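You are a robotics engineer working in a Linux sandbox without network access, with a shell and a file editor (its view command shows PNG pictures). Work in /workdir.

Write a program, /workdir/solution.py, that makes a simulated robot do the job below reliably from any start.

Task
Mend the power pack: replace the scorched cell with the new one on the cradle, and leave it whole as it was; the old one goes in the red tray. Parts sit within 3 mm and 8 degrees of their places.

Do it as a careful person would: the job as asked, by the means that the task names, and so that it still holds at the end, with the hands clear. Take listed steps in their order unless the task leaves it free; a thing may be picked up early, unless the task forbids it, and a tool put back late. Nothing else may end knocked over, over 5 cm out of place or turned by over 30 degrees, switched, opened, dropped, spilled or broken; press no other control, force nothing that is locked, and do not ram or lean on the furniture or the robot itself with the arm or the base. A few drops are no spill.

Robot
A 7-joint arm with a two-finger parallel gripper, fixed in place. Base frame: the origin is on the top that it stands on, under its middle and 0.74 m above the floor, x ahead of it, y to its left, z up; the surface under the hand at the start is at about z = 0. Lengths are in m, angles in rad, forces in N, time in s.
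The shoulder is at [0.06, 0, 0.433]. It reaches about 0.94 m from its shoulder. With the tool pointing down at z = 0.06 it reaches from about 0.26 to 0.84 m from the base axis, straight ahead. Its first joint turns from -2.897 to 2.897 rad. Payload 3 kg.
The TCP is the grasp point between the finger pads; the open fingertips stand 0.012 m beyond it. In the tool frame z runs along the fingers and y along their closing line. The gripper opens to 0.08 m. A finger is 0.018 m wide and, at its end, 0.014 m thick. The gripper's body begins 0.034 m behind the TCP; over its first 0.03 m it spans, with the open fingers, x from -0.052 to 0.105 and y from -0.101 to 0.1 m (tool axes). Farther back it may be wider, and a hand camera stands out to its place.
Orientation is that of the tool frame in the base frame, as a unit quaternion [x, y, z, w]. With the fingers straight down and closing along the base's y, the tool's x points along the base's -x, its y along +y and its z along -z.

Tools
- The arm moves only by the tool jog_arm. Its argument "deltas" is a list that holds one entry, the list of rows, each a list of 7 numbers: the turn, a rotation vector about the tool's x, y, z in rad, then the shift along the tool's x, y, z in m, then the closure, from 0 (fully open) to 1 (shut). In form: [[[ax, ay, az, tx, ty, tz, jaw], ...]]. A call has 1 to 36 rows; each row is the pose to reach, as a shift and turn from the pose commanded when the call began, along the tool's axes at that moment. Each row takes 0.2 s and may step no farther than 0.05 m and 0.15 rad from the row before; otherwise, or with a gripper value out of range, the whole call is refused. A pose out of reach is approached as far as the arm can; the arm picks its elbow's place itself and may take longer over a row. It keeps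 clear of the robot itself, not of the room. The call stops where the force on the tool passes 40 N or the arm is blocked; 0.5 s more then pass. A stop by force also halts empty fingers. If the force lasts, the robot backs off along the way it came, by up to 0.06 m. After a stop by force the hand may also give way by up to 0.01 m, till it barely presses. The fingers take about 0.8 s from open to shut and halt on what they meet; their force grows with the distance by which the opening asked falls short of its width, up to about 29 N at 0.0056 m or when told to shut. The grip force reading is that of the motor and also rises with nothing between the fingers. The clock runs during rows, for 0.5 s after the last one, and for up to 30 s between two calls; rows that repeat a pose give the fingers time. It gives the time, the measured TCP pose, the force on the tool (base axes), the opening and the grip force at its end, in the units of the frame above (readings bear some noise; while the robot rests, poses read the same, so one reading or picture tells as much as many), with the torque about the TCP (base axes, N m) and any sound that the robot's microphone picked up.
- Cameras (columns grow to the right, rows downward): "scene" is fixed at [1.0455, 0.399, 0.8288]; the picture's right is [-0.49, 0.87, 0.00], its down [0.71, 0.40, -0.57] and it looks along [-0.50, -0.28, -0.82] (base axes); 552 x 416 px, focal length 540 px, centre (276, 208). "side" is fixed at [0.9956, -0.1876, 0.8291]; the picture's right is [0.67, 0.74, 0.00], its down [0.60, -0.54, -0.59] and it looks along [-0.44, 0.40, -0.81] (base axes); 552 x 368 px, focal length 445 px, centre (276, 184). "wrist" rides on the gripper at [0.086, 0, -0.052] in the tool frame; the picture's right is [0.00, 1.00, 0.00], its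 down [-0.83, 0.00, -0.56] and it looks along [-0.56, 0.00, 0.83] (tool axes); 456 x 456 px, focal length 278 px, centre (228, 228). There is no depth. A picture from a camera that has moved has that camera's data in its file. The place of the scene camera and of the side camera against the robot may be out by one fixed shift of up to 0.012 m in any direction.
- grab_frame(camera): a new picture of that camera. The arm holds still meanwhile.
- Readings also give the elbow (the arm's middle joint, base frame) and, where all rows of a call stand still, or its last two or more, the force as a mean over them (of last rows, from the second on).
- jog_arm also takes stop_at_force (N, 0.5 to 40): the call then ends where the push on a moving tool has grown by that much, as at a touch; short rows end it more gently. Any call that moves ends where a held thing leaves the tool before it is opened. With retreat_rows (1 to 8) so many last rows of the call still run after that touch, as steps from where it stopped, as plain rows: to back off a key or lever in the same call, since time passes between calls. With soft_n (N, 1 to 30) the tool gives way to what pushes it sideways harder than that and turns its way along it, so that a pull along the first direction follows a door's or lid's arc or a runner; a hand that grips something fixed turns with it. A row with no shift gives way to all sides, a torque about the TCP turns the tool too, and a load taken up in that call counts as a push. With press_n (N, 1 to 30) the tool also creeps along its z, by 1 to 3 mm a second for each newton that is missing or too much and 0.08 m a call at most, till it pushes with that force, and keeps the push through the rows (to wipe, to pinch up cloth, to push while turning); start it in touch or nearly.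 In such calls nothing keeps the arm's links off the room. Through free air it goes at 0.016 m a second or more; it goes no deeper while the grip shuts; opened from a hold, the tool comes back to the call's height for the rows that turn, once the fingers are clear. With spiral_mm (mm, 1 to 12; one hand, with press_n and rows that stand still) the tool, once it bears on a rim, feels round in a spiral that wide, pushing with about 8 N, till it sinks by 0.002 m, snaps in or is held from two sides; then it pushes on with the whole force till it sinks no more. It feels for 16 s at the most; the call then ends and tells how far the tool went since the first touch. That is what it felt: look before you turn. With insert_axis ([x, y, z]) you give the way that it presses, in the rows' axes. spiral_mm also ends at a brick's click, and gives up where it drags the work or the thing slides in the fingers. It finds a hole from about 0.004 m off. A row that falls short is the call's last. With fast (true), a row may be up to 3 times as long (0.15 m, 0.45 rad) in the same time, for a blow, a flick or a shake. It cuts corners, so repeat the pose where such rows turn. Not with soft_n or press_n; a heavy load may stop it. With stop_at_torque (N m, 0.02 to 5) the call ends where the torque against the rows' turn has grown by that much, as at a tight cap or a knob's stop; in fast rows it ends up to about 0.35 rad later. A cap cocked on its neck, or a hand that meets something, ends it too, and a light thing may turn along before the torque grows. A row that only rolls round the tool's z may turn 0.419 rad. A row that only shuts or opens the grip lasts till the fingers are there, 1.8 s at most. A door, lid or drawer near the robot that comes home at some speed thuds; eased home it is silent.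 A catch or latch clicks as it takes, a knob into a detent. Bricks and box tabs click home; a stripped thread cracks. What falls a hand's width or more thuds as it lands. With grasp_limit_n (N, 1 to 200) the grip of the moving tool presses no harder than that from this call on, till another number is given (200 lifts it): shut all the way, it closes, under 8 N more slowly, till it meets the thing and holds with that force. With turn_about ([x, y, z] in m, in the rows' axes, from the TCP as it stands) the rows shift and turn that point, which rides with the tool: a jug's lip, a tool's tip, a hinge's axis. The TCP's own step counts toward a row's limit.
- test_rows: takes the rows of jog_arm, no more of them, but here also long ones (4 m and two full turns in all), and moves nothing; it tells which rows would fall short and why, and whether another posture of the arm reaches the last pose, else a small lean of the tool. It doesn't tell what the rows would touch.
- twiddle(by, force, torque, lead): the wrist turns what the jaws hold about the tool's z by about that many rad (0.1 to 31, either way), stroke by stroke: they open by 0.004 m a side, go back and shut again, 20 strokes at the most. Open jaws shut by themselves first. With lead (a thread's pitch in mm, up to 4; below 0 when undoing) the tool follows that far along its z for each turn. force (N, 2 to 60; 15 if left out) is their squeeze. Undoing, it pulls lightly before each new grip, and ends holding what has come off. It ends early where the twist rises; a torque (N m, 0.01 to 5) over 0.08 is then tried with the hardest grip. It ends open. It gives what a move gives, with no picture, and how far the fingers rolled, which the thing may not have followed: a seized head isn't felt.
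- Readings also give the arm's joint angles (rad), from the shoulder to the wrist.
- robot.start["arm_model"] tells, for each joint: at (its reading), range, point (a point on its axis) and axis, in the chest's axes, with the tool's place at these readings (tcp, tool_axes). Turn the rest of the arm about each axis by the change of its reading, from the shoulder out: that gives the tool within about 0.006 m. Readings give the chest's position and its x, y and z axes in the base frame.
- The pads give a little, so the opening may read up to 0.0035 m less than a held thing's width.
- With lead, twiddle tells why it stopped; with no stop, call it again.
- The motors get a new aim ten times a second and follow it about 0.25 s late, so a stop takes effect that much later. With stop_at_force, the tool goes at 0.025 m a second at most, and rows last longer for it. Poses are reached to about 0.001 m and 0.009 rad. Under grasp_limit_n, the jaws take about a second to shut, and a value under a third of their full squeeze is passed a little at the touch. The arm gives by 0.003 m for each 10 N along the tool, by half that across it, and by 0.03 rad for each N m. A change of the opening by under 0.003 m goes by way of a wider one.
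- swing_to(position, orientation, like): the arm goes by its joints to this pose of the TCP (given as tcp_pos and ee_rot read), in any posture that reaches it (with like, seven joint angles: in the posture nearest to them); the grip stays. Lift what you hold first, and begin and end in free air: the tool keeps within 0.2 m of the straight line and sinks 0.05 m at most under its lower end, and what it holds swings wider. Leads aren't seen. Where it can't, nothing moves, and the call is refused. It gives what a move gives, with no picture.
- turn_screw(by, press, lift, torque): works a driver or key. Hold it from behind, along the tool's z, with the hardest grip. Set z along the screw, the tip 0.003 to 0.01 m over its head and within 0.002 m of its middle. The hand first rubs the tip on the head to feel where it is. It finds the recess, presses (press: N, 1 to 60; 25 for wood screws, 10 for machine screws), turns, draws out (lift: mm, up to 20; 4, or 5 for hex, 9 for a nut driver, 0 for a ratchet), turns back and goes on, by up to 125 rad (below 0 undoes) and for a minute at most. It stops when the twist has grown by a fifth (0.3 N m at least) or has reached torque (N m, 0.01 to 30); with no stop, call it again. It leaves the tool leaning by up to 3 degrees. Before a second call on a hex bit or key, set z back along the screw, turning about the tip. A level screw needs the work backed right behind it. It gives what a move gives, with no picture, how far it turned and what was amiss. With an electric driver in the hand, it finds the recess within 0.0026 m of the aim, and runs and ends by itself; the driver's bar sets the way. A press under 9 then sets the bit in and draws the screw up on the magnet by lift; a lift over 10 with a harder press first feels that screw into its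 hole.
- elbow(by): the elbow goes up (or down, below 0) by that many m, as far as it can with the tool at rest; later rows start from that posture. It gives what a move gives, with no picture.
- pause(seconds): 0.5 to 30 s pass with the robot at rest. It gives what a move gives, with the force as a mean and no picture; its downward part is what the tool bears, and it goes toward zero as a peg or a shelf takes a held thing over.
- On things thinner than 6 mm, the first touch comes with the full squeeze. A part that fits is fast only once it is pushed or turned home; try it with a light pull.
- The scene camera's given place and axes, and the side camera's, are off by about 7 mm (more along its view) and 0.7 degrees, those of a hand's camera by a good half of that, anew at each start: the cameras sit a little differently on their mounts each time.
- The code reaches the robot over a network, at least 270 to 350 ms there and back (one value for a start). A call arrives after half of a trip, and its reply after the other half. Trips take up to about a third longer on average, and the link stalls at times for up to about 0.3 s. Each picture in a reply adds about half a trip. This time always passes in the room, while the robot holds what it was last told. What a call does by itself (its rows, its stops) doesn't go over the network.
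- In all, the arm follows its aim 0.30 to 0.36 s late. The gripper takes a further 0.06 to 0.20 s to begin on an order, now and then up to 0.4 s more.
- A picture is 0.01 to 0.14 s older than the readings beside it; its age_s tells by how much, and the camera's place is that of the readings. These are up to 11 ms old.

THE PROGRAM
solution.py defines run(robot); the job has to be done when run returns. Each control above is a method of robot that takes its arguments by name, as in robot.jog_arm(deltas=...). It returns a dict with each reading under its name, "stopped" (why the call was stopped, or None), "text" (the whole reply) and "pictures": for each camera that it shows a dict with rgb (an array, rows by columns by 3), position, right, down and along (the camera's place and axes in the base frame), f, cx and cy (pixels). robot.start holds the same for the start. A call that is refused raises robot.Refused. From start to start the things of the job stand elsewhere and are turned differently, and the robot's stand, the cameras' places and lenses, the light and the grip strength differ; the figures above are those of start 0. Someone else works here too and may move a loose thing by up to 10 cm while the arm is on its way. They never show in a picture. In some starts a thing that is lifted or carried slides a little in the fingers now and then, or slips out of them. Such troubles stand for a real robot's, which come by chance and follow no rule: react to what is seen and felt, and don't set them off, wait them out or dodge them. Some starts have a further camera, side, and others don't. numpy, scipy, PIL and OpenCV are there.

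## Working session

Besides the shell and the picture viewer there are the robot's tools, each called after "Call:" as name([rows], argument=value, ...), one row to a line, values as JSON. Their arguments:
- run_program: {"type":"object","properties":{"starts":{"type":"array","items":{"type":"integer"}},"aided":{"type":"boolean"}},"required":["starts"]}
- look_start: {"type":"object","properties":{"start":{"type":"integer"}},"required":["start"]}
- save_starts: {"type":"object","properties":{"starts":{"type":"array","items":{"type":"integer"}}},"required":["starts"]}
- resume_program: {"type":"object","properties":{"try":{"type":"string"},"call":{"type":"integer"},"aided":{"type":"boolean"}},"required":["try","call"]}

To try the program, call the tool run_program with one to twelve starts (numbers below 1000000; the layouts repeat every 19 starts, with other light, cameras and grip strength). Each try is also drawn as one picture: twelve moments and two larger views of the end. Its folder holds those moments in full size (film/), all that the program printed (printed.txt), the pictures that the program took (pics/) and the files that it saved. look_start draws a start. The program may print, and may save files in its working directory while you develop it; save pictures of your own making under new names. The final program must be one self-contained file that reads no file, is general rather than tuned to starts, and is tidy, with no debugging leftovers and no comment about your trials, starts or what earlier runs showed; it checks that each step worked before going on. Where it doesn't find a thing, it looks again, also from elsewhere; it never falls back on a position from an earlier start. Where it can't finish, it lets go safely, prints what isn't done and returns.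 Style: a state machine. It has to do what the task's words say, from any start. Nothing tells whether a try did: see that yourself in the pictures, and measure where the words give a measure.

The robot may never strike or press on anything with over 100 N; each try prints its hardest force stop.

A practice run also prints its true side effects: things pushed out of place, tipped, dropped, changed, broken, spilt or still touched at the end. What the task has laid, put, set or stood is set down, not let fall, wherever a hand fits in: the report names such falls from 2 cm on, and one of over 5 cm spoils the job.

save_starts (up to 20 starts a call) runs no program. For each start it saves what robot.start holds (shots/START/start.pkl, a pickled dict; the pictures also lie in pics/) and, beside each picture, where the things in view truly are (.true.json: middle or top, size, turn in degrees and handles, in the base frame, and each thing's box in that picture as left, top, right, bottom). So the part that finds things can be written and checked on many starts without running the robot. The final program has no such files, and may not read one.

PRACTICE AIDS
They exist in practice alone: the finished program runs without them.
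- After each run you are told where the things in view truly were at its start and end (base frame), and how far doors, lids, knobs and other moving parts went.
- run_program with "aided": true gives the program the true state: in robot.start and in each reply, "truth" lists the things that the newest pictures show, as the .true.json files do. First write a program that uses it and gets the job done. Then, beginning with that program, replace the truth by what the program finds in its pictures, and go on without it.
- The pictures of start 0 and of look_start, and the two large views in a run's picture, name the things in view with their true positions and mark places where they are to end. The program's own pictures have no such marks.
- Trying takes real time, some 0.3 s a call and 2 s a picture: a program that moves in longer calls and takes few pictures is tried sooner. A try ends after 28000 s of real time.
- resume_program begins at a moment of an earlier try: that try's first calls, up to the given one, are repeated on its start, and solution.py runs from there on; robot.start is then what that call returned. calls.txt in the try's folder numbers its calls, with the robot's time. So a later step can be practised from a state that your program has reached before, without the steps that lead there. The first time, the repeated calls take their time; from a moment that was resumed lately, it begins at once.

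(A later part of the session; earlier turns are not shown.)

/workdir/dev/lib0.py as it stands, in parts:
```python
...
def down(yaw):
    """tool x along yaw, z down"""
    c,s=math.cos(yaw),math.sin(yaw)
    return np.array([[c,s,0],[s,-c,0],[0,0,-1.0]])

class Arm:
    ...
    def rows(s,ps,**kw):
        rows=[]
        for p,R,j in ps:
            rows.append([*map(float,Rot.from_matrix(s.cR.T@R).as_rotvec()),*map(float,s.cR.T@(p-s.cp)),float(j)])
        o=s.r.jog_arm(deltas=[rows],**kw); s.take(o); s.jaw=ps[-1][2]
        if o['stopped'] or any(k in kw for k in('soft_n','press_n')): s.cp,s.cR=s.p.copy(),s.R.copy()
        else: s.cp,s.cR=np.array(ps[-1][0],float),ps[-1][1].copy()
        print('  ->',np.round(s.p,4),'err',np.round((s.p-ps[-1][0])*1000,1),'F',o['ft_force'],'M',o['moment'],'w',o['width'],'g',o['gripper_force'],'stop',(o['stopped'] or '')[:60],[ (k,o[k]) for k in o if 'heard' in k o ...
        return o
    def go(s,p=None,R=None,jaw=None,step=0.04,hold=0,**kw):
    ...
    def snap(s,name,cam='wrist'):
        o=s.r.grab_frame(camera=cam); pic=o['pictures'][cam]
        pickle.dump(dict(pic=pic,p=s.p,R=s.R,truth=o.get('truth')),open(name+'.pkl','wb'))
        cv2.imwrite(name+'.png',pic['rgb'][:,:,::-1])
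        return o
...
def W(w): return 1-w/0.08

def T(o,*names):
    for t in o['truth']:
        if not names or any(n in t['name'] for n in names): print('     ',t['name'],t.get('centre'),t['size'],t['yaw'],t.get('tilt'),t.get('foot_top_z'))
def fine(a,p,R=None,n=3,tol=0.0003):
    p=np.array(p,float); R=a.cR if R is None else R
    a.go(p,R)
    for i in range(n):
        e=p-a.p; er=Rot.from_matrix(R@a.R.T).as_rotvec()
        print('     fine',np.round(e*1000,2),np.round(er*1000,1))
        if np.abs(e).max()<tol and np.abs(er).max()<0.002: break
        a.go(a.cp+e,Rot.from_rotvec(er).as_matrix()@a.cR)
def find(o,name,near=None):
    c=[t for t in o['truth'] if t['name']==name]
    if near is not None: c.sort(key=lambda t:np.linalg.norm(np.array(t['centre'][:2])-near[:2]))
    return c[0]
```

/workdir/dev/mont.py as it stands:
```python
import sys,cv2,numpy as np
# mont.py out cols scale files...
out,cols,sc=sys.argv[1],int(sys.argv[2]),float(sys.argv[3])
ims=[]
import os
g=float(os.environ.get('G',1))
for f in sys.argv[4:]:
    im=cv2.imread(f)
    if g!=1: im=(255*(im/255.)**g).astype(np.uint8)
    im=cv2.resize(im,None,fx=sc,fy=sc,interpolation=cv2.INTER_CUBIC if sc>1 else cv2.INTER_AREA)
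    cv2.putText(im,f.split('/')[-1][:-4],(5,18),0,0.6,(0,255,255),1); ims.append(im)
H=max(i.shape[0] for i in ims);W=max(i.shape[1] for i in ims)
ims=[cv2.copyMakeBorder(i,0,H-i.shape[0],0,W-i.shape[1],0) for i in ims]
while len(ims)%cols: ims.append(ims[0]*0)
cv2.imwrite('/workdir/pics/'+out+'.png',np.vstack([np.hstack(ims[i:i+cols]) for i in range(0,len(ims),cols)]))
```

View /workdir/pics/a.png

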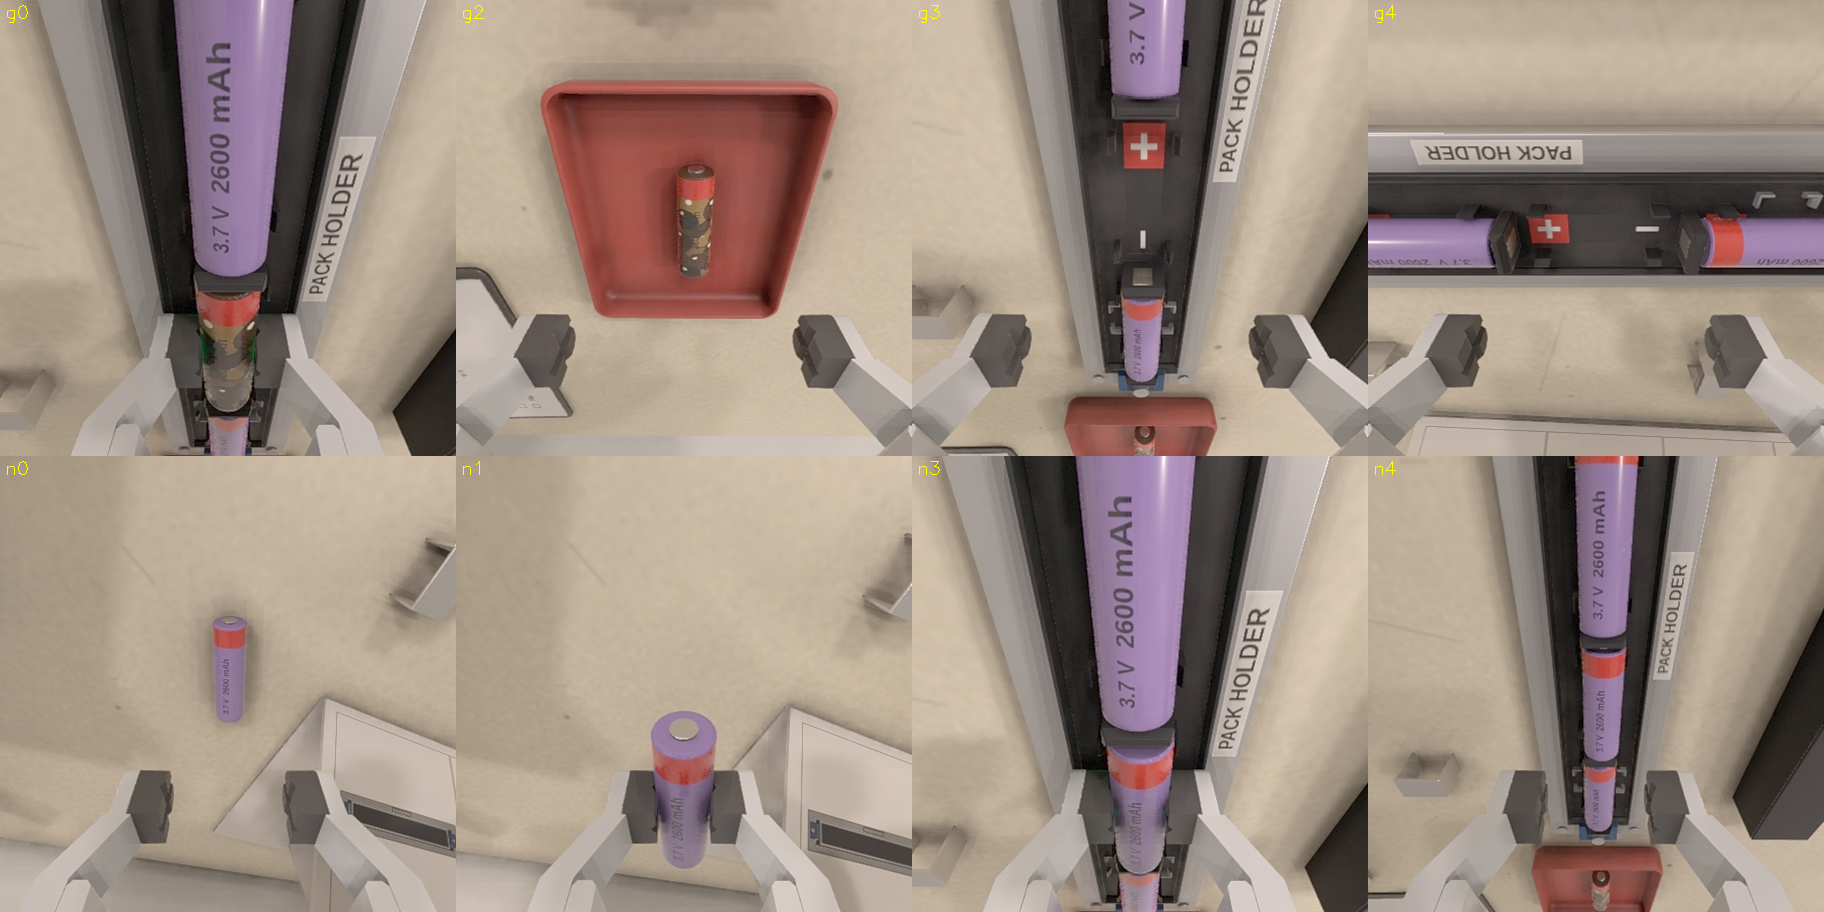

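```bash
cd /workdir/dev && tail -1 ../runs/006_start0/calls.txt; python3 - <<'EOF'
import pickle,glob
for n in ['g0','g1','g2','g3','g4','n0','n1','n2']:
    d=pickle.load(open(f'../runs/006_start0/{n}.pkl','rb'))
    print(n,[(t['centre']) for t in d['truth'] if 'retainer' in t['name']])
EOF
cat > e5.py <<'EOF'
def run(robot):
    a=Arm(robot)
    R=down(math.pi)
    a.go([0.5,0.355,0.09],R,jaw=W(0.05)); o=a.snap('r0'); t=find(o,'cell retainer'); print(t)
    c=np.array(t['centre']); 
    fine(a,[c[0],c[1],0.025],R,n=1)
    a.go(a.cp+[0,0,-0.02],stop_at_force=3)
    a.go(a.cp+[0,0,0.001])
    a.go(jaw=1.0,hold=2)
    a.go(a.cp+[0,0,0.06])
    a.go([0.5,0.135,0.075])
    fine(a,[0.5,0.135,0.055],R,n=2); T(a.snap('r1'),'ret','board')
    a.go(a.cp+[0,0,-0.025],stop_at_force=5); T(a.snap('r2'),'ret','board')
    a.go(jaw=W(0.05),hold=2)
    a.go([0.5,0.135,0.08]); T(a.snap('r3'),'ret','board')
    for i,x in enumerate([0.3935,0.6065]):
        a.go([x,0.02,0.08],R); o=a.snap(f'c{i}'); c=np.array(find(o,'steel clip',np.array([x,0.02]))['centre'])
        fine(a,[c[0],c[1],0.019],R,n=1)
        a.go(jaw=1.0,hold=2)
        a.go(a.cp+[0,0,0.06])
        a.go([x,0.135,0.075])
        fine(a,[x,0.135,0.062],R,n=2); T(a.snap(f'd{i}'),'clip')
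        a.go(a.cp+[0,0,-0.032],stop_at_force=5); T(a.snap(f'e{i}'),'clip')
        a.go(a.cp+[0,0,-0.008],stop_at_force=15); T(a.snap(f'f{i}'),'clip')
        a.go(a.cp+[0,0,-0.008],stop_at_force=15)
        a.go(a.cp+[0,0,0.001],hold=2)
        a.go(jaw=W(0.05),hold=2)
        a.go([x,0.135,0.08]); T(a.snap(f'g{i}'),'clip')
    a.go([0.5,0.26,0.09],R,jaw=0); o=a.snap('v0'); c=np.array(find(o,'battery cover')['centre'])
    fine(a,[c[0],c[1],0.023],R,n=1)
    a.go(jaw=1.0,hold=2)
    a.go(a.cp+[0,0,0.07])
    a.go([0.5,0.135,0.09])
    fine(a,[0.5,0.135,0.075],R,n=2); T(a.snap(f'v1'),'cover')
    a.go(a.cp+[0,0,-0.04],stop_at_force=5); T(a.snap(f'v2'),'cover')
    a.go(a.cp+[0,0,-0.008],stop_at_force=15); T(a.snap(f'v3'),'cover')
    a.go(a.cp+[0,0,-0.008],stop_at_force=15); T(a.snap(f'v3'),'cover')
    a.go(a.cp+[0,0,0.001],hold=2)
    a.go(jaw=0,hold=2)
    a.go([0.5,0.135,0.12]); T(a.snap(f'v4'))
EOF
cat lib0.py e5.py > ../solution.py
```

```text
136 185.4 s grab_frame
g0 [[0.498, 0.354, 0.006]]
g1 [[0.498, 0.354, 0.006]]
g2 [[0.498, 0.354, 0.006]]
g3 [[0.498, 0.354, 0.006]]
g4 [[0.498, 0.354, 0.006]]
n0 [[0.498, 0.354, 0.006]]
n1 [[0.498, 0.354, 0.006]]
n2 [[0.498, 0.354, 0.006]]
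```

Call:
resume_program(try="006_start0", call=136, aided=true)

```text
start 0: the program ran to its end; ended at 284 s after 78 calls; force stops 0; side effects: none; picture: runs/007_start0/film.png
truly, at the start (base frame, m): cell middle [0.318, -0.06, 0.009], turned 108.0 degrees; battery cover middle [0.5, 0.135, 0.032], turned 180.0 degrees; scrap top [0.795, 0.135, 0.004], turned 180.0 degrees; cradle middle [0.22, 0.15, 0.008], turned 180.0 degrees
truly, at the end (base frame, m): cell middle [0.535, 0.134, 0.024], turned 180.0 degrees; cell middle [0.465, 0.135, 0.024], turned 180.0 degrees; cell middle [0.393, 0.135, 0.024], turned 180.0 degrees; cell retainer middle [0.501, 0.135, 0.033], turned 180.0 degrees; protection board middle [0.501, 0.135, 0.041], turned 180.0 degrees; steel clip middle [0.607, 0.135, 0.027], turned 180.0 degrees; steel clip middle [0.394, 0.135, 0.027], turned 180.0 degrees; battery cover middle [0.499, 0.343, 0.017], turned 179.0 degrees; scorched cell middle [0.794, 0.139, 0.013], turned -180.0 degrees; scrap top [0.795, 0.135, 0.004], turned 180.0 degrees; cradle middle [0.22, 0.15, 0.008], turned 180.0 degrees; red tray middle [0.795, 0.135, 0.011], turned 180.0 degrees; leaflet middle [0.583, -0.181, 0.133], turned 174.0 degrees
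1] [-2. -2. -2.]
  -> [0.4991 0.136  0.0748] err [-0.7  2.3 -0.3] F [0.1, -0.4, 1.1] M [0.04, 0.01, 0.03] w 0.0 g 22.7 stop  []
      battery cover [0.499, 0.343, 0.017] [0.302, 0.04, 0.034] 179.0 180 [0.0, 0.034]
  -> [0.4999 0.1357 0.0577] err [ 0.1  2.  22.6] F [0.1, -0.1, 0.1] M [0.05, 0.01, -0.01] w 0.0 g 23.3 stop stopped in row 1: the force on the tool changed by as much a []
      battery cover [0.499, 0.343, 0.017] [0.302, 0.04, 0.034] 179.0 180 [0.0, 0.034]
  -> [0.5008 0.1362 0.0576] err [0.9 0.5 7.9] F [-0.2, -0.3, 1.6] M [0.0, 0.04, 0.0] w 0.0 g 22.8 stop stopped in row 1: the force on the tool changed by as much a []
      battery cover [0.499, 0.343, 0.017] [0.302, 0.04, 0.034] 179.0 180 [0.0, 0.034]
  -> [0.5008 0.1361 0.0576] err [ 0.  -0.1  8. ] F [-1.0, -0.1, 0.6] M [0.0, 0.0, -0.01] w 0.0 g 22.5 stop stopped in row 1: the force on the tool changed by as much a []
      battery cover [0.499, 0.343, 0.017] [0.302, 0.04, 0.034] 179.0 180 [0.0, 0.034]
  -> [0.4999 0.1357 0.0586] err [-0.9 -0.4  0. ] F [-0.2, 0.6, 0.1] M [0.03, 0.0, 0.0] w 0.0 g 22.8 stop  [('mean force', [-0.39, -0.13, 0.18])]
  -> [0.4999 0.1357 0.0585] err [-0.9 -0.4 -0.1] F [-0.4, -0.2, 0.3] M [0.02, -0.03, -0.04] w 0.08 g 0.1 stop  [('mean force', [0.11, -0.07, 0.14])]
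  -> [0.498  0.136  0.1204] err [-2.   1.   0.4] F [0.2, -0.3, 0.2] M [0.03, -0.01, -0.01] w 0.08 g 0.1 stop  []
      cell [0.606, 0.135, 0.024] [0.065, 0.018, 0.018] 180.0 0 [0.015, 0.033]
      cell [0.535, 0.134, 0.024] [0.065, 0.018, 0.018] 180.0 5 [0.014, 0.034]
      cell [0.465, 0.135, 0.024] [0.065, 0.018, 0.018] 180.0 0 [0.015, 0.033]
      cell [0.393, 0.135, 0.024] [0.065, 0.018, 0.018] 180.0 0 [0.015, 0.033]
      cell retainer [0.501, 0.135, 0.033] [0.294, 0.024, 0.013] 180.0 0 [0.027, 0.039]
      protection board [0.501, 0.135, 0.041] [0.11, 0.016, 0.01] 180.0 0 [0.036, 0.046]
      steel clip [0.607, 0.135, 0.027] [0.018, 0.029, 0.023] 180.0 0 [0.015, 0.038]
      steel clip [0.394, 0.135, 0.027] [0.018, 0.029, 0.023] 180.0 0 [0.015, 0.038]
      battery cover [0.499, 0.343, 0.017] [0.302, 0.04, 0.034] 179.0 180 [0.0, 0.034]
      scorched cell [0.794, 0.139, 0.013] [0.065, 0.018, 0.018] -180.0 15 [0.002, 0.025]
      scrap None [0.134, 0.114] 180.0 None None
      cradle [0.22, 0.15, 0.008] [0.096, 0.064, 0.015] 180.0 0 [0.0, 0.015]
      red tray [0.795, 0.135, 0.011] [0.14, 0.12, 0.022] 180.0 0 [0.0, 0.022]
      leaflet [0.583, -0.181, 0.133] [0.42, 0.193, 0.265] 174.0 0 [0.0, 0.265]
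```

```bash
cd /workdir; D=runs/007_start0; cut -c1-190 $D/printed.txt | sed 's/stopped in row 1: the force on the tool changed by as much a/FS/; s/mean force/mf/' | grep -v 'fine\|clipboard' | head -92; G=0.6 python3 dev/mont.py a 4 0.8 $D/r[013].png $D/[ce]0.png $D/v[01].png $D/v4.png
```

```text
  -> [0.5024 0.3582 0.0892] err [ 2.4  3.2 -0.8] F [0.4, 0.0, 0.8] M [-0.05, 0.03, -0.01] w 0.0499 g 0.0 stop  []
{'name': 'cell retainer', 'centre': [0.498, 0.354, 0.006], 'size': [0.294, 0.024, 0.013], 'yaw': 180.0, 'tilt': 0, 'foot_top_z': [0.0, 0.013]}
  -> [0.5001 0.3575 0.0224] err [ 2.1  3.5 -2.6] F [0.1, 1.7, 0.9] M [0.03, 0.0, -0.01] w 0.0499 g 0.0 stop  []
  -> [0.4973 0.3533 0.0258] err [ 1.4  2.8 -1.8] F [-0.6, 0.1, -1.0] M [-0.03, 0.03, -0.01] w 0.0499 g 0.1 stop  []
  -> [0.4965 0.3531 0.0125] err [0.6 2.6 4.9] F [0.8, -0.7, 1.5] M [-0.02, 0.0, 0.0] w 0.0499 g 0.0 stop FS []
  -> [0.4966 0.3533 0.0142] err [0.1 0.2 0.7] F [-0.3, 0.0, 0.0] M [0.0, 0.01, 0.02] w 0.0499 g 0.0 stop  []
  -> [0.4965 0.3532 0.0143] err [0.  0.1 0.8] F [0.6, -0.1, 0.1] M [0.01, 0.01, -0.01] w 0.0229 g 29.4 stop  [('mf', [0.05, -0.18, 0.1])]
  -> [0.4968 0.3525 0.0738] err [ 0.3 -0.6  0.3] F [0.1, 0.5, 0.0] M [-0.02, -0.01, 0.0] w 0.0229 g 28.8 stop  []
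  -> [0.4996 0.1342 0.0753] err [-0.4 -0.8  0.3] F [0.4, -1.6, -0.5] M [0.01, 0.0, 0.03] w 0.0229 g 29.1 stop  []
  -> [0.5001 0.1349 0.0553] err [ 0.1 -0.1  0.3] F [0.2, -0.1, -0.2] M [-0.01, -0.01, -0.01] w 0.0229 g 29.0 stop  []
  -> [0.5    0.1348 0.055 ] err [ 0.1 -0.3  0.3] F [-0.5, -0.1, -1.0] M [0.01, 0.05, 0.0] w 0.0229 g 29.2 stop  []
  -> [0.4998 0.1349 0.0549] err [-0.1 -0.4  0.2] F [0.2, -0.8, -0.4] M [-0.01, 0.03, 0.0] w 0.0229 g 29.3 stop  []
      cell retainer [0.502, 0.135, 0.047] [0.294, 0.024, 0.013] 180.0 0 [0.04, 0.054]
      protection board [0.502, 0.135, 0.055] [0.11, 0.016, 0.01] 180.0 0 [0.05, 0.06]
  -> [0.4985 0.1348 0.0413] err [-1.4 -0.5 11.6] F [-3.8, -0.2, -1.3] M [0.01, -0.09, -0.01] w 0.0229 g 28.8 stop FS []
      cell retainer [0.501, 0.135, 0.034] [0.294, 0.024, 0.013] 180.0 0 [0.027, 0.04]
      protection board [0.501, 0.135, 0.042] [0.11, 0.016, 0.01] 180.0 0 [0.037, 0.046]
  -> [0.4984 0.1349 0.0412] err [-0.1  0.1 -0.1] F [0.2, 0.8, 0.0] M [0.03, 0.01, -0.02] w 0.0502 g 0.0 stop  [('mf', [-0.38, 0.14, -0.03])]
  -> [0.5014 0.1342 0.0798] err [ 1.4 -0.8 -0.2] F [1.5, -0.1, 0.6] M [0.0, 0.01, 0.0] w 0.0502 g 0.1 stop  []
      cell retainer [0.5, 0.135, 0.033] [0.294, 0.024, 0.013] 180.0 0 [0.027, 0.039]
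      protection board [0.5, 0.135, 0.041] [0.11, 0.016, 0.01] 180.0 0 [0.036, 0.046]
  -> [0.3944 0.0197 0.0814] err [ 0.9 -0.3  1.4] F [0.5, -0.2, -0.7] M [0.0, 0.0, 0.02] w 0.0502 g 0.1 stop  []
  -> [0.3943 0.0203 0.0192] err [ 0.3 -0.7  0.2] F [0.7, 0.6, -0.2] M [-0.01, 0.01, -0.01] w 0.0502 g 0.1 stop  []
  -> [0.3948 0.0207 0.019 ] err [ 1.1 -1.   0.2] F [0.0, -0.2, 0.5] M [0.04, 0.0, -0.01] w 0.0502 g 0.0 stop  []
  -> [0.395  0.0208 0.0191] err [ 1.3 -0.9  0.3] F [0.5, 0.1, 0.2] M [0.01, -0.03, 0.0] w 0.0286 g 29.5 stop  [('mf', [-0.16, -0.09, 0.25])]
  -> [0.3932 0.0213 0.079 ] err [-0.5 -0.4  0.2] F [0.0, -0.4, -0.2] M [0.01, 0.0, -0.02] w 0.0286 g 28.8 stop  []
  -> [0.3937 0.1339 0.0756] err [ 0.2 -1.1  0.6] F [0.5, -0.6, -0.4] M [0.02, 0.01, 0.0] w 0.0286 g 29.1 stop  []
  -> [0.3943 0.1337 0.0634] err [ 0.8 -1.3  1.4] F [-0.3, 0.1, -0.9] M [-0.03, 0.03, 0.0] w 0.0286 g 28.9 stop  []
  -> [0.3936 0.1348 0.0611] err [ 0.9 -1.5  0.5] F [0.1, -0.7, -0.6] M [-0.04, -0.01, 0.0] w 0.0286 g 28.7 stop  []
  -> [0.3931 0.1357 0.0627] err [ 0.5 -0.8  1.2] F [0.5, -0.5, -0.3] M [0.03, 0.01, -0.02] w 0.0286 g 28.8 stop  []
      steel clip [0.608, 0.02, 0.011] [0.018, 0.029, 0.023] 180.0 0 [0.0, 0.023]
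      steel clip [0.392, 0.135, 0.055] [0.018, 0.029, 0.023] 180.0 0 [0.044, 0.067]
  -> [0.3944 0.1348 0.0342] err [ 1.8 -1.7  4.7] F [1.7, 0.2, 1.0] M [-0.03, 0.02, 0.0] w 0.0286 g 29.2 stop FS [('heard', 'snap')]
      steel clip [0.608, 0.02, 0.011] [0.018, 0.029, 0.023] 180.0 0 [0.0, 0.023]
      steel clip [0.393, 0.135, 0.027] [0.018, 0.029, 0.023] 180.0 0 [0.015, 0.038]
  -> [0.3944 0.1348 0.0342] err [0. 0. 8.] F [1.3, -0.8, 1.5] M [-0.06, -0.03, -0.01] w 0.0286 g 29.0 stop FS []
      steel clip [0.608, 0.02, 0.011] [0.018, 0.029, 0.023] 180.0 0 [0.0, 0.023]
      steel clip [0.393, 0.135, 0.027] [0.018, 0.029, 0.023] 180.0 0 [0.015, 0.038]
  -> [0.3944 0.1348 0.0342] err [0. 0. 8.] F [0.2, -0.6, 2.0] M [0.01, -0.03, 0.03] w 0.0286 g 28.8 stop FS []
  -> [0.3944 0.1348 0.0342] err [ 0.  0. -1.] F [0.6, 1.3, -3.3] M [-0.03, -0.06, 0.0] w 0.0286 g 29.2 stop  [('mf', [0.75, -0.01, -2.94])]
  -> [0.3945 0.1352 0.0352] err [0.1 0.4 0. ] F [-0.6, 1.2, -0.2] M [0.03, 0.0, -0.03] w 0.0507 g 0.0 stop  [('mf', [0.01, 0.13, -0.5])]
  -> [0.3933 0.1357 0.0806] err [-0.2  0.7  0.6] F [0.8, -0.3, -0.3] M [-0.03, -0.01, -0.01] w 0.0507 g 0.1 stop  []
      steel clip [0.608, 0.02, 0.011] [0.018, 0.029, 0.023] 180.0 0 [0.0, 0.023]
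      steel clip [0.394, 0.135, 0.027] [0.018, 0.029, 0.023] 180.0 0 [0.015, 0.038]
  -> [0.6074 0.0212 0.0791] err [ 0.9  1.2 -0.9] F [0.3, 0.0, 0.9] M [0.01, 0.04, -0.02] w 0.0507 g 0.0 stop  []
  -> [0.609  0.0215 0.0181] err [ 1.   1.5 -0.9] F [0.1, -0.5, 0.4] M [0.03, -0.01, -0.01] w 0.0507 g 0.0 stop  []
  -> [0.6071 0.0199 0.0188] err [ 0.1  1.4 -1.1] F [0.2, 0.0, -0.2] M [0.01, -0.02, -0.01] w 0.0507 g 0.1 stop  []
  -> [0.6072 0.0198 0.0186] err [ 0.2  1.3 -1.3] F [-0.1, 0.2, -0.7] M [-0.01, 0.03, 0.04] w 0.0285 g 28.9 stop  [('mf', [-0.1, -0.19, 0.18])]
  -> [0.6078 0.019  0.0794] err [ 0.8  0.5 -0.5] F [-0.9, 0.0, -0.2] M [0.01, -0.04, 0.02] w 0.0285 g 28.8 stop  []
  -> [0.6071 0.136  0.0755] err [0.6 1.  0.5] F [0.2, 0.4, -0.1] M [-0.02, 0.0, -0.01] w 0.0285 g 29.0 stop  []
  -> [0.607  0.1363 0.0622] err [0.5 1.3 0.2] F [0.7, 0.2, -1.0] M [0.0, 0.01, 0.0] w 0.0285 g 29.1 stop  []
  -> [0.6066 0.1349 0.062 ] err [0.6 1.2 0.2] F [0.9, 0.1, 0.3] M [-0.01, 0.04, 0.0] w 0.0285 g 29.2 stop  []
      steel clip [0.608, 0.135, 0.055] [0.018, 0.029, 0.023] 180.0 0 [0.043, 0.066]
      steel clip [0.394, 0.135, 0.027] [0.018, 0.029, 0.023] 180.0 0 [0.015, 0.038]
  -> [0.6052 0.1349 0.0338] err [-0.8  1.2  4. ] F [-0.4, 0.0, -3.7] M [-0.01, 0.02, -0.01] w 0.0285 g 28.9 stop FS [('heard', 'snap
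      steel clip [0.607, 0.135, 0.027] [0.018, 0.029, 0.023] 180.0 0 [0.015, 0.038]
      steel clip [0.394, 0.135, 0.027] [0.018, 0.029, 0.023] 180.0 0 [0.015, 0.038]
  -> [0.6052 0.1349 0.0338] err [0. 0. 8.] F [-1.3, 0.2, 0.0] M [0.0, 0.03, 0.01] w 0.0285 g 29.1 stop FS []
      steel clip [0.607, 0.135, 0.027] [0.018, 0.029, 0.023] 180.0 0 [0.015, 0.038]
      steel clip [0.394, 0.135, 0.027] [0.018, 0.029, 0.023] 180.0 0 [0.015, 0.038]
  -> [0.6053 0.1349 0.0338] err [0.1 0.  8. ] F [-0.2, -0.3, 0.7] M [0.02, 0.0, -0.02] w 0.0285 g 28.9 stop FS []
  -> [0.6053 0.1349 0.0338] err [ 0.  0. -1.] F [-3.6, 1.6, -0.5] M [0.0, -0.05, -0.01] w 0.0285 g 29.4 stop  [('mf', [-3.08, 0.2, -1.1])]
  -> [0.6067 0.1344 0.0347] err [ 1.4 -0.5 -0.1] F [0.3, -0.3, -0.3] M [0.0, -0.02, -0.02] w 0.0506 g 0.0 stop  [('mf', [-0.65, 0.15, -0.26])]
  -> [0.608  0.1354 0.0798] err [ 1.5  0.4 -0.2] F [-0.2, 0.4, -0.5] M [-0.03, 0.03, -0.02] w 0.0506 g 0.0 stop  []
      steel clip [0.607, 0.135, 0.027] [0.018, 0.029, 0.023] 180.0 0 [0.015, 0.038]
      steel clip [0.394, 0.135, 0.027] [0.018, 0.029, 0.023] 180.0 0 [0.015, 0.038]
  -> [0.4999 0.2584 0.0898] err [-0.1 -1.6 -0.2] F [-0.8, -0.8, -1.0] M [0.0, -0.02, 0.05] w 0.08 g 0.1 stop  []
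  -> [0.4982 0.2605 0.0233] err [-0.8 -0.5  0.3] F [-0.5, -0.8, -0.1] M [0.03, 0.0, 0.01] w 0.08 g 0.2 stop  []
  -> [0.4994 0.2614 0.0232] err [-0.4 -0.1  0.5] F [-0.6, -1.0, -0.7] M [0.02, 0.01, 0.01] w 0.08 g 0.1 stop  []
  -> [0.4995 0.2614 0.0232] err [-0.3 -0.1  0.5] F [1.3, -0.3, 1.2] M [0.02, 0.21, -0.05] w 0.0396 g 29.0 stop  [('mf', [0.03, 0.13, 0.21])]
  -> [0.5007 0.261  0.0919] err [ 0.9 -0.5 -0.8] F [0.6, -0.6, -0.9] M [-0.01, 0.0, -0.02] w 0.0384 g 0.2 stop  []
  -> [0.5018 0.2555 0.0916] err [  1.8 120.5   1.6] F [0.2, -1.1, 0.2] M [0.07, 0.04, 0.03] w 0.0 g 22.6 stop stopped in row 2: the held thing left the tool; the commande []
  -> [0.4994 0.1359 0.075 ] err [-0.6  0.9  0. ] F [1.2, 0.5, 0.5] M [0.03, 0.0, 0.0] w 0.0 g 22.8 stop  []
  -> [0.5008 0.1354 0.0749] err [ 0.2  1.3 -0.1] F [-0.4, -0.7, 0.6] M [-0.01, 0.0, -0.02] w 0.0 g 22.4 stop  []
  -> [0.4991 0.136  0.0748] err [-0.7  2.3 -0.3] F [0.1, -0.4, 1.1] M [0.04, 0.01, 0.03] w 0.0 g 22.7 stop  []
      battery cover [0.499, 0.343, 0.017] [0.302, 0.04, 0.034] 179.0 180 [0.0, 0.034]
  -> [0.4999 0.1357 0.0577] err [ 0.1  2.  22.6] F [0.1, -0.1, 0.1] M [0.05, 0.01, -0.01] w 0.0 g 23.3 stop FS []
      battery cover [0.499, 0.343, 0.017] [0.302, 0.04, 0.034] 179.0 180 [0.0, 0.034]
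  -> [0.5008 0.1362 0.0576] err [0.9 0.5 7.9] F [-0.2, -0.3, 1.6] M [0.0, 0.04, 0.0] w 0.0 g 22.8 stop FS []
      battery cover [0.499, 0.343, 0.017] [0.302, 0.04, 0.034] 179.0 180 [0.0, 0.034]
  -> [0.5008 0.1361 0.0576] err [ 0.  -0.1  8. ] F [-1.0, -0.1, 0.6] M [0.0, 0.0, -0.01] w 0.0 g 22.5 stop FS []
      battery cover [0.499, 0.343, 0.017] [0.302, 0.04, 0.034] 179.0 180 [0.0, 0.034]
  -> [0.4999 0.1357 0.0586] err [-0.9 -0.4  0. ] F [-0.2, 0.6, 0.1] M [0.03, 0.0, 0.0] w 0.0 g 22.8 stop  [('mf', [-0.39, -0.13, 0.18])]
  -> [0.4999 0.1357 0.0585] err [-0.9 -0.4 -0.1] F [-0.4, -0.2, 0.3] M [0.02, -0.03, -0.04] w 0.08 g 0.1 stop  [('mf', [0.11, -0.07, 0.14])]
  -> [0.498  0.136  0.1204] err [-2.   1.   0.4] F [0.2, -0.3, 0.2] M [0.03, -0.01, -0.01] w 0.08 g 0.1 stop  []
      cell [0.606, 0.135, 0.024] [0.065, 0.018, 0.018] 180.0 0 [0.015, 0.033]
      cell [0.535, 0.134, 0.024] [0.065, 0.018, 0.018] 180.0 5 [0.014, 0.034]
      cell [0.465, 0.135, 0.024] [0.065, 0.018, 0.018] 180.0 0 [0.015, 0.033]
      cell [0.393, 0.135, 0.024] [0.065, 0.018, 0.018] 180.0 0 [0.015, 0.033]
      cell retainer [0.501, 0.135, 0.033] [0.294, 0.024, 0.013] 180.0 0 [0.027, 0.039]
      protection board [0.501, 0.135, 0.041] [0.11, 0.016, 0.01] 180.0 0 [0.036, 0.046]
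      steel clip [0.607, 0.135, 0.027] [0.018, 0.029, 0.023] 180.0 0 [0.015, 0.038]
```

View /workdir/pics/a.png

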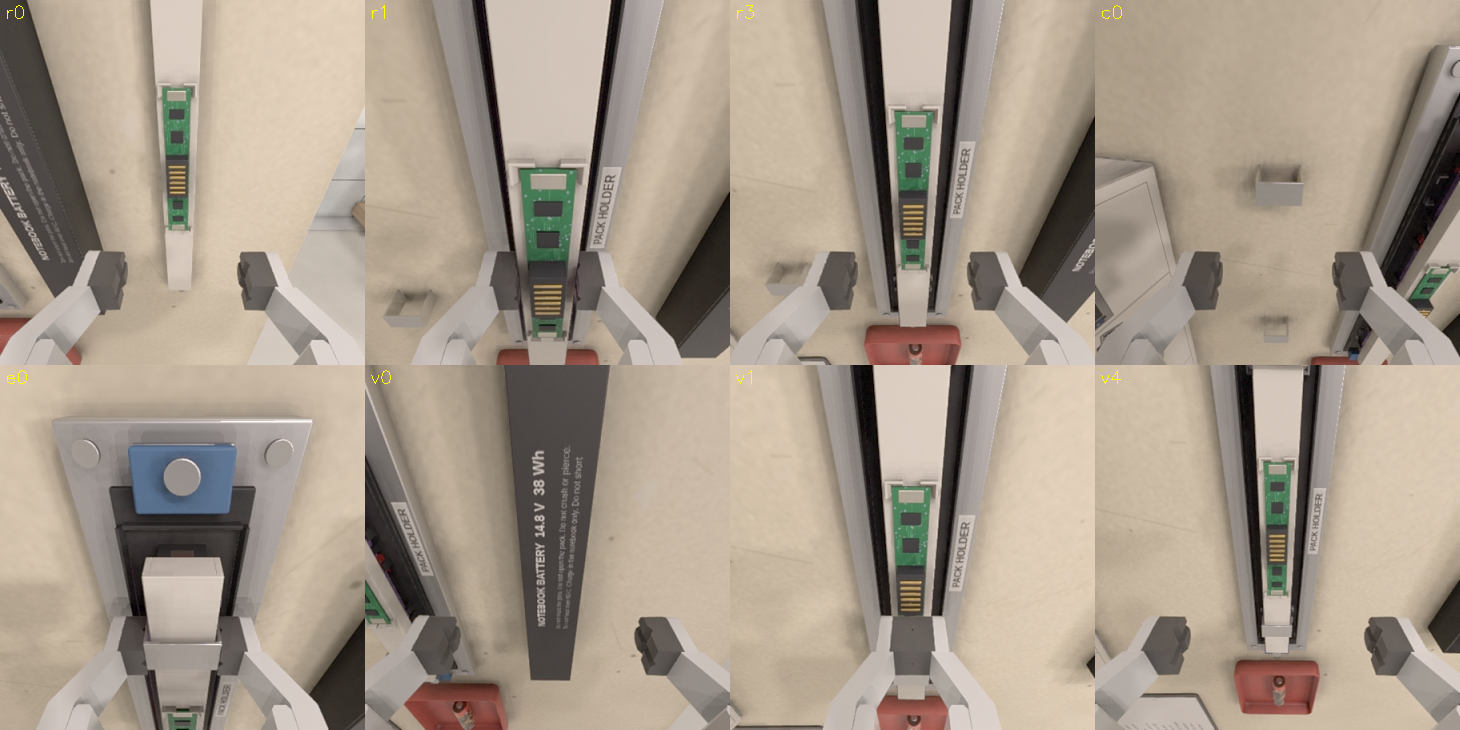

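```bash
cd /workdir/dev && python3 - <<'EOF'
s=open('lib0.py').read()
s=s.replace("        print('  ->'","        if s.v: print('  ->'").replace("s.n=0","s.n=0; s.v=True").replace("        print('     fine'","        if a.v: print('     fine'")
open('lib0.py','w').write(s)
EOF
cat > e6.py <<'EOF'
def trial(a,name,p0,R0,zh,dx,dy,dyaw,force=8):
    p=np.array([p0[0]+dx/1000,p0[1]+dy/1000,zh]); R=Rot.from_rotvec([0,0,math.radians(dyaw)]).as_matrix()@R0
    fine(a,p,R,n=2)
    h=a.p.copy()
    o=a.go(a.cp+[0,0,p0[2]-0.003-zh],stop_at_force=force,step=0.01)
    print(name,(dx,dy,dyaw),'hover',np.round((h-p0)*1000,1)[:2],'end',np.round((a.p-p0)*1000,1),'F',o['ft_force'],'M',o['moment'],o.get('heard'),o['width'],'stop' if o['stopped'] else '', [ (t['centre'],t['yaw'],t['tilt']) for t in [find(o,name,a.p)]])
    if o['stopped'] and a.n==0: print(o['stopped']); a.n=1
    a.go(a.cp+[0,0,0.006],step=0.002)
    a.go([a.cp[0],a.cp[1],zh],step=0.01)
def run(robot):
    a=Arm(robot); a.v=False
    R=down(math.pi)
    a.go([0.5,0.135,0.10],R)
    fine(a,[0.5,0.135,0.038],R)
    a.go(jaw=1.0,hold=2); p0=a.p.copy(); print(p0)
    a.go(a.cp+[0,0,0.006],step=0.002)
    a.go(a.cp+[0,0,0.01])
    for d in [(0,0,0),(1,0,0),(2,0,0),(3,0,0),(4,0,0),(-2,0,0),(-3,0,0),(0,1,0),(0,2,0),(0,3,0),(0,-2,0),(0,-4,0),(0,0,0.4),(0,0,0.8),(0,0,-1.2)]:
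        trial(a,'battery cover',p0,R,0.05,*d)
    a.go([0.5,0.135,0.075]); a.go([0.5,0.26,0.075]); a.go([0.5,0.26,0.015],stop_at_force=4); a.go(jaw=W(0.05),hold=2); a.go([0.5,0.26,0.08])
    for i,x in enumerate([0.3935,0.6065]):
        a.go([x,0.135,0.08],R,jaw=W(0.05)); a.snap('x')
        fine(a,[x,0.135,0.034],R)
        a.go(jaw=1.0,hold=2); p0=a.p.copy(); print(p0)
        a.go(a.cp+[0,0,0.006],step=0.002)
        a.go(a.cp+[0,0,0.02])
        if i==0:
          for d in [(0,0,0),(1,0,0),(2,0,0),(3,0,0),(4,0,0),(-2,0,0),(-3,0,0),(0,1,0),(0,2,0),(0,-1.5,0),(0,-3,0),(0,0,3),(0,0,-6)]:
            trial(a,'steel clip',p0,R,0.06,*d)
        a.go([x,0.02,0.06]); a.go([x,0.02,0.01],stop_at_force=3); a.go(jaw=W(0.05),hold=2); a.go([x,0.02,0.08])
    a.go([0.5,0.135,0.08],R,jaw=W(0.05)); a.snap('x')
    fine(a,[0.5,0.135,0.039],R)
    a.go(jaw=1.0,hold=2); p0=a.p.copy(); print(p0)
    a.go(a.cp+[0,0,0.012],step=0.004)
    for d in [(0,0,0),(1,0,0),(2,0,0),(3,0,0),(4,0,0),(-2,0,0),(-3,0,0),(0,1,0),(0,2,0),(0,3,0),(0,-2,0),(0,-4,0),(0,0,0.4),(0,0,0.8),(0,0,-1.2)]:
        trial(a,'cell retainer',p0,R,0.05,*d)
    a.go([0.5,0.135,0.075]); a.go([0.5,0.36,0.075]); a.go([0.5,0.36,0.01],stop_at_force=4); a.go(jaw=W(0.05),hold=2); a.go([0.5,0.36,0.08])
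    a.go([0.5355,0.135,0.08],R,jaw=W(0.035)); a.snap('x')
    fine(a,[0.5355,0.135,0.0325],R)
    a.go(jaw=1.0,hold=2); p0=a.p.copy(); print(p0)
    a.go(a.cp+[0,0,0.022],step=0.004)
    for d in [(0,0,0),(1,0,0),(2,0,0),(3,0,0),(-1,0,0),(-2,0,0),(-3,0,0),(0,1,0),(0,2,0),(0,3,0),(0,-2,0),(0,-4,0),(0,0,3),(0,0,-6)]:
        trial(a,'scorched cell',p0,R,0.054,*d)
EOF
cat lib0.py e6.py > ../solution.py
```

```text
(no output)
```

Call:
run_program(starts=[10], aided=true)

```text
start 10: the program ran to its end; ended at 582 s after 401 calls; force stops 0; side effects: bp dead is still touched; picture: runs/008_start10/film.png
truly, at the start (base frame, m): cell middle [0.488, 0.064, 0.009], turned -130.0 degrees; battery cover middle [0.5, 0.135, 0.032], turned 180.0 degrees; scrap top [0.795, 0.135, 0.004], turned 180.0 degrees; cradle middle [0.22, 0.15, 0.008], turned 180.0 degrees; leaflet middle [0.528, -0.182, 0.133], turned 178.0 degrees
truly, at the end (base frame, m): cell middle [0.606, 0.135, 0.024], turned 180.0 degrees; cell middle [0.488, 0.064, 0.009], turned -130.0 degrees; cell middle [0.465, 0.135, 0.024], turned 180.0 degrees; cell middle [0.393, 0.135, 0.024], turned 180.0 degrees; cell retainer middle [0.499, 0.36, 0.006], turned 179.0 degrees; protection board middle [0.499, 0.36, 0.014], turned 179.0 degrees; steel clip middle [0.608, 0.022, 0.011], turned -180.0 degrees; battery cover middle [0.501, 0.261, 0.017], turned 178.0 degrees; scorched cell middle [0.536, 0.134, 0.049], turned 174.0 degrees; scrap top [0.795, 0.135, 0.004], turned 180.0 degrees; red tray middle [0.795, 0.135, 0.011], turned 180.0 degrees; leaflet middle [0.528, -0.182, 0.133], turned 178.0 degrees; cradle middle [0.22, 0.15, 0.008], turned 180.0 degrees
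, 0.8) hover [-0.4 -0.6] end [-0.4 -0.5 -0.5] F [-2.3, 0.4, 4.1] M [0.04, -0.15, -0.17] None 0.0237  [([0.5, 0.134, 0.033], -180.0, 0)]
cell retainer (0, 0, -1.2) hover [0.4 0.3] end [0.7 0.4 7. ] F [0.2, -0.7, 0.7] M [0.0, -0.08, 0.01] None 0.0237 stop [([0.501, 0.135, 0.04], 179.0, 0)]
[0.5359 0.1342 0.0322]
scorched cell (0, 0, 0) hover [0.4 0.1] end [0.2 0.6 0. ] F [-0.1, 0.2, 1.9] M [0.01, 0.04, 0.01] None 0.0173 stop [([0.536, 0.135, 0.024], 179.0, 0)]
scorched cell (1, 0, 0) hover [1.1 0.3] end [0.6 0.4 0. ] F [-1.2, -0.9, 1.2] M [-0.04, 0.0, -0.02] None 0.0173 stop [([0.536, 0.134, 0.024], -180.0, 1)]
scorched cell (2, 0, 0) hover [2.5 0.2] end [ 2.9  0.5 18.1] F [-0.4, -0.2, -0.7] M [-0.02, 0.01, 0.0] None 0.0173 stop [([0.538, 0.135, 0.043], -180.0, 7)]
scorched cell (3, 0, 0) hover [2.9 0.3] end [ 3.3 -0.1 14.4] F [0.1, 0.2, -0.9] M [-0.01, 0.03, 0.01] None 0.0173 stop [([0.539, 0.134, 0.039], -180.0, 10)]
scorched cell (-1, 0, 0) hover [-1.1 -1. ] end [-0.1 -0.7  5.7] F [2.8, 1.3, -7.3] M [0.04, 0.04, 0.0] None 0.0173 stop [([0.535, 0.134, 0.03], -180.0, 8)]
scorched cell (-2, 0, 0) hover [-2.4 -0.9] end [ 0.1 -0.4  3.7] F [4.6, 1.3, -4.7] M [0.01, 0.06, -0.01] None 0.0173 stop [([0.535, 0.134, 0.029], 180.0, 7)]
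scorched cell (-3, 0, 0) hover [-2.8  1. ] end [0.  0.8 2.7] F [3.5, -0.5, -2.4] M [-0.01, -0.06, 0.04] None 0.0171 stop [([0.535, 0.135, 0.028], 180.0, 5)]
scorched cell (0, 1, 0) hover [-0.1  1.1] end [0.3 1.5 1.4] F [-1.1, -0.4, -0.1] M [-0.01, 0.01, 0.04] None 0.0171 stop [([0.535, 0.136, 0.027], -180.0, 4)]
scorched cell (0, 2, 0) hover [-0.3  2.3] end [ 0.   1.8 -0.4] F [0.2, -0.6, -0.8] M [0.01, -0.02, 0.02] None 0.0171 stop [([0.535, 0.136, 0.025], -180.0, 1)]
scorched cell (0, 3, 0) hover [-0.5  3.5] end [ 0.7  1.6 -0.9] F [0.5, -2.7, 0.7] M [0.01, 0.06, 0.05] None 0.0171 stop [([0.536, 0.136, 0.025], -180.0, 1)]
scorched cell (0, -2, 0) hover [-0.2 -1.8] end [ 0.6 -0.2 -1. ] F [0.4, 4.6, 2.6] M [0.0, 0.1, -0.09] None 0.0171  [([0.536, 0.134, 0.024], -180.0, 1)]
scorched cell (0, -4, 0) hover [ 0.6 -3.9] end [ 0.2 -2.3  3.2] F [0.3, 2.5, 0.4] M [0.02, 0.01, -0.05] None 0.0171 stop [([0.536, 0.132, 0.029], 180.0, 1)]
scorched cell (0, 0, 3) hover [-0.3  0.4] end [0.1 0.8 0.7] F [-0.4, 0.9, -1.1] M [-0.01, 0.01, -0.01] None 0.0171 stop [([0.535, 0.135, 0.026], -177.0, 1)]
scorched cell (0, 0, -6) hover [-0.4  0.5] end [ 0.2 -0.2  4.4] F [-0.1, -0.3, -1.3] M [0.02, -0.05, 0.15] None 0.0171 stop [([0.535, 0.134, 0.03], 174.0, 1)]
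```

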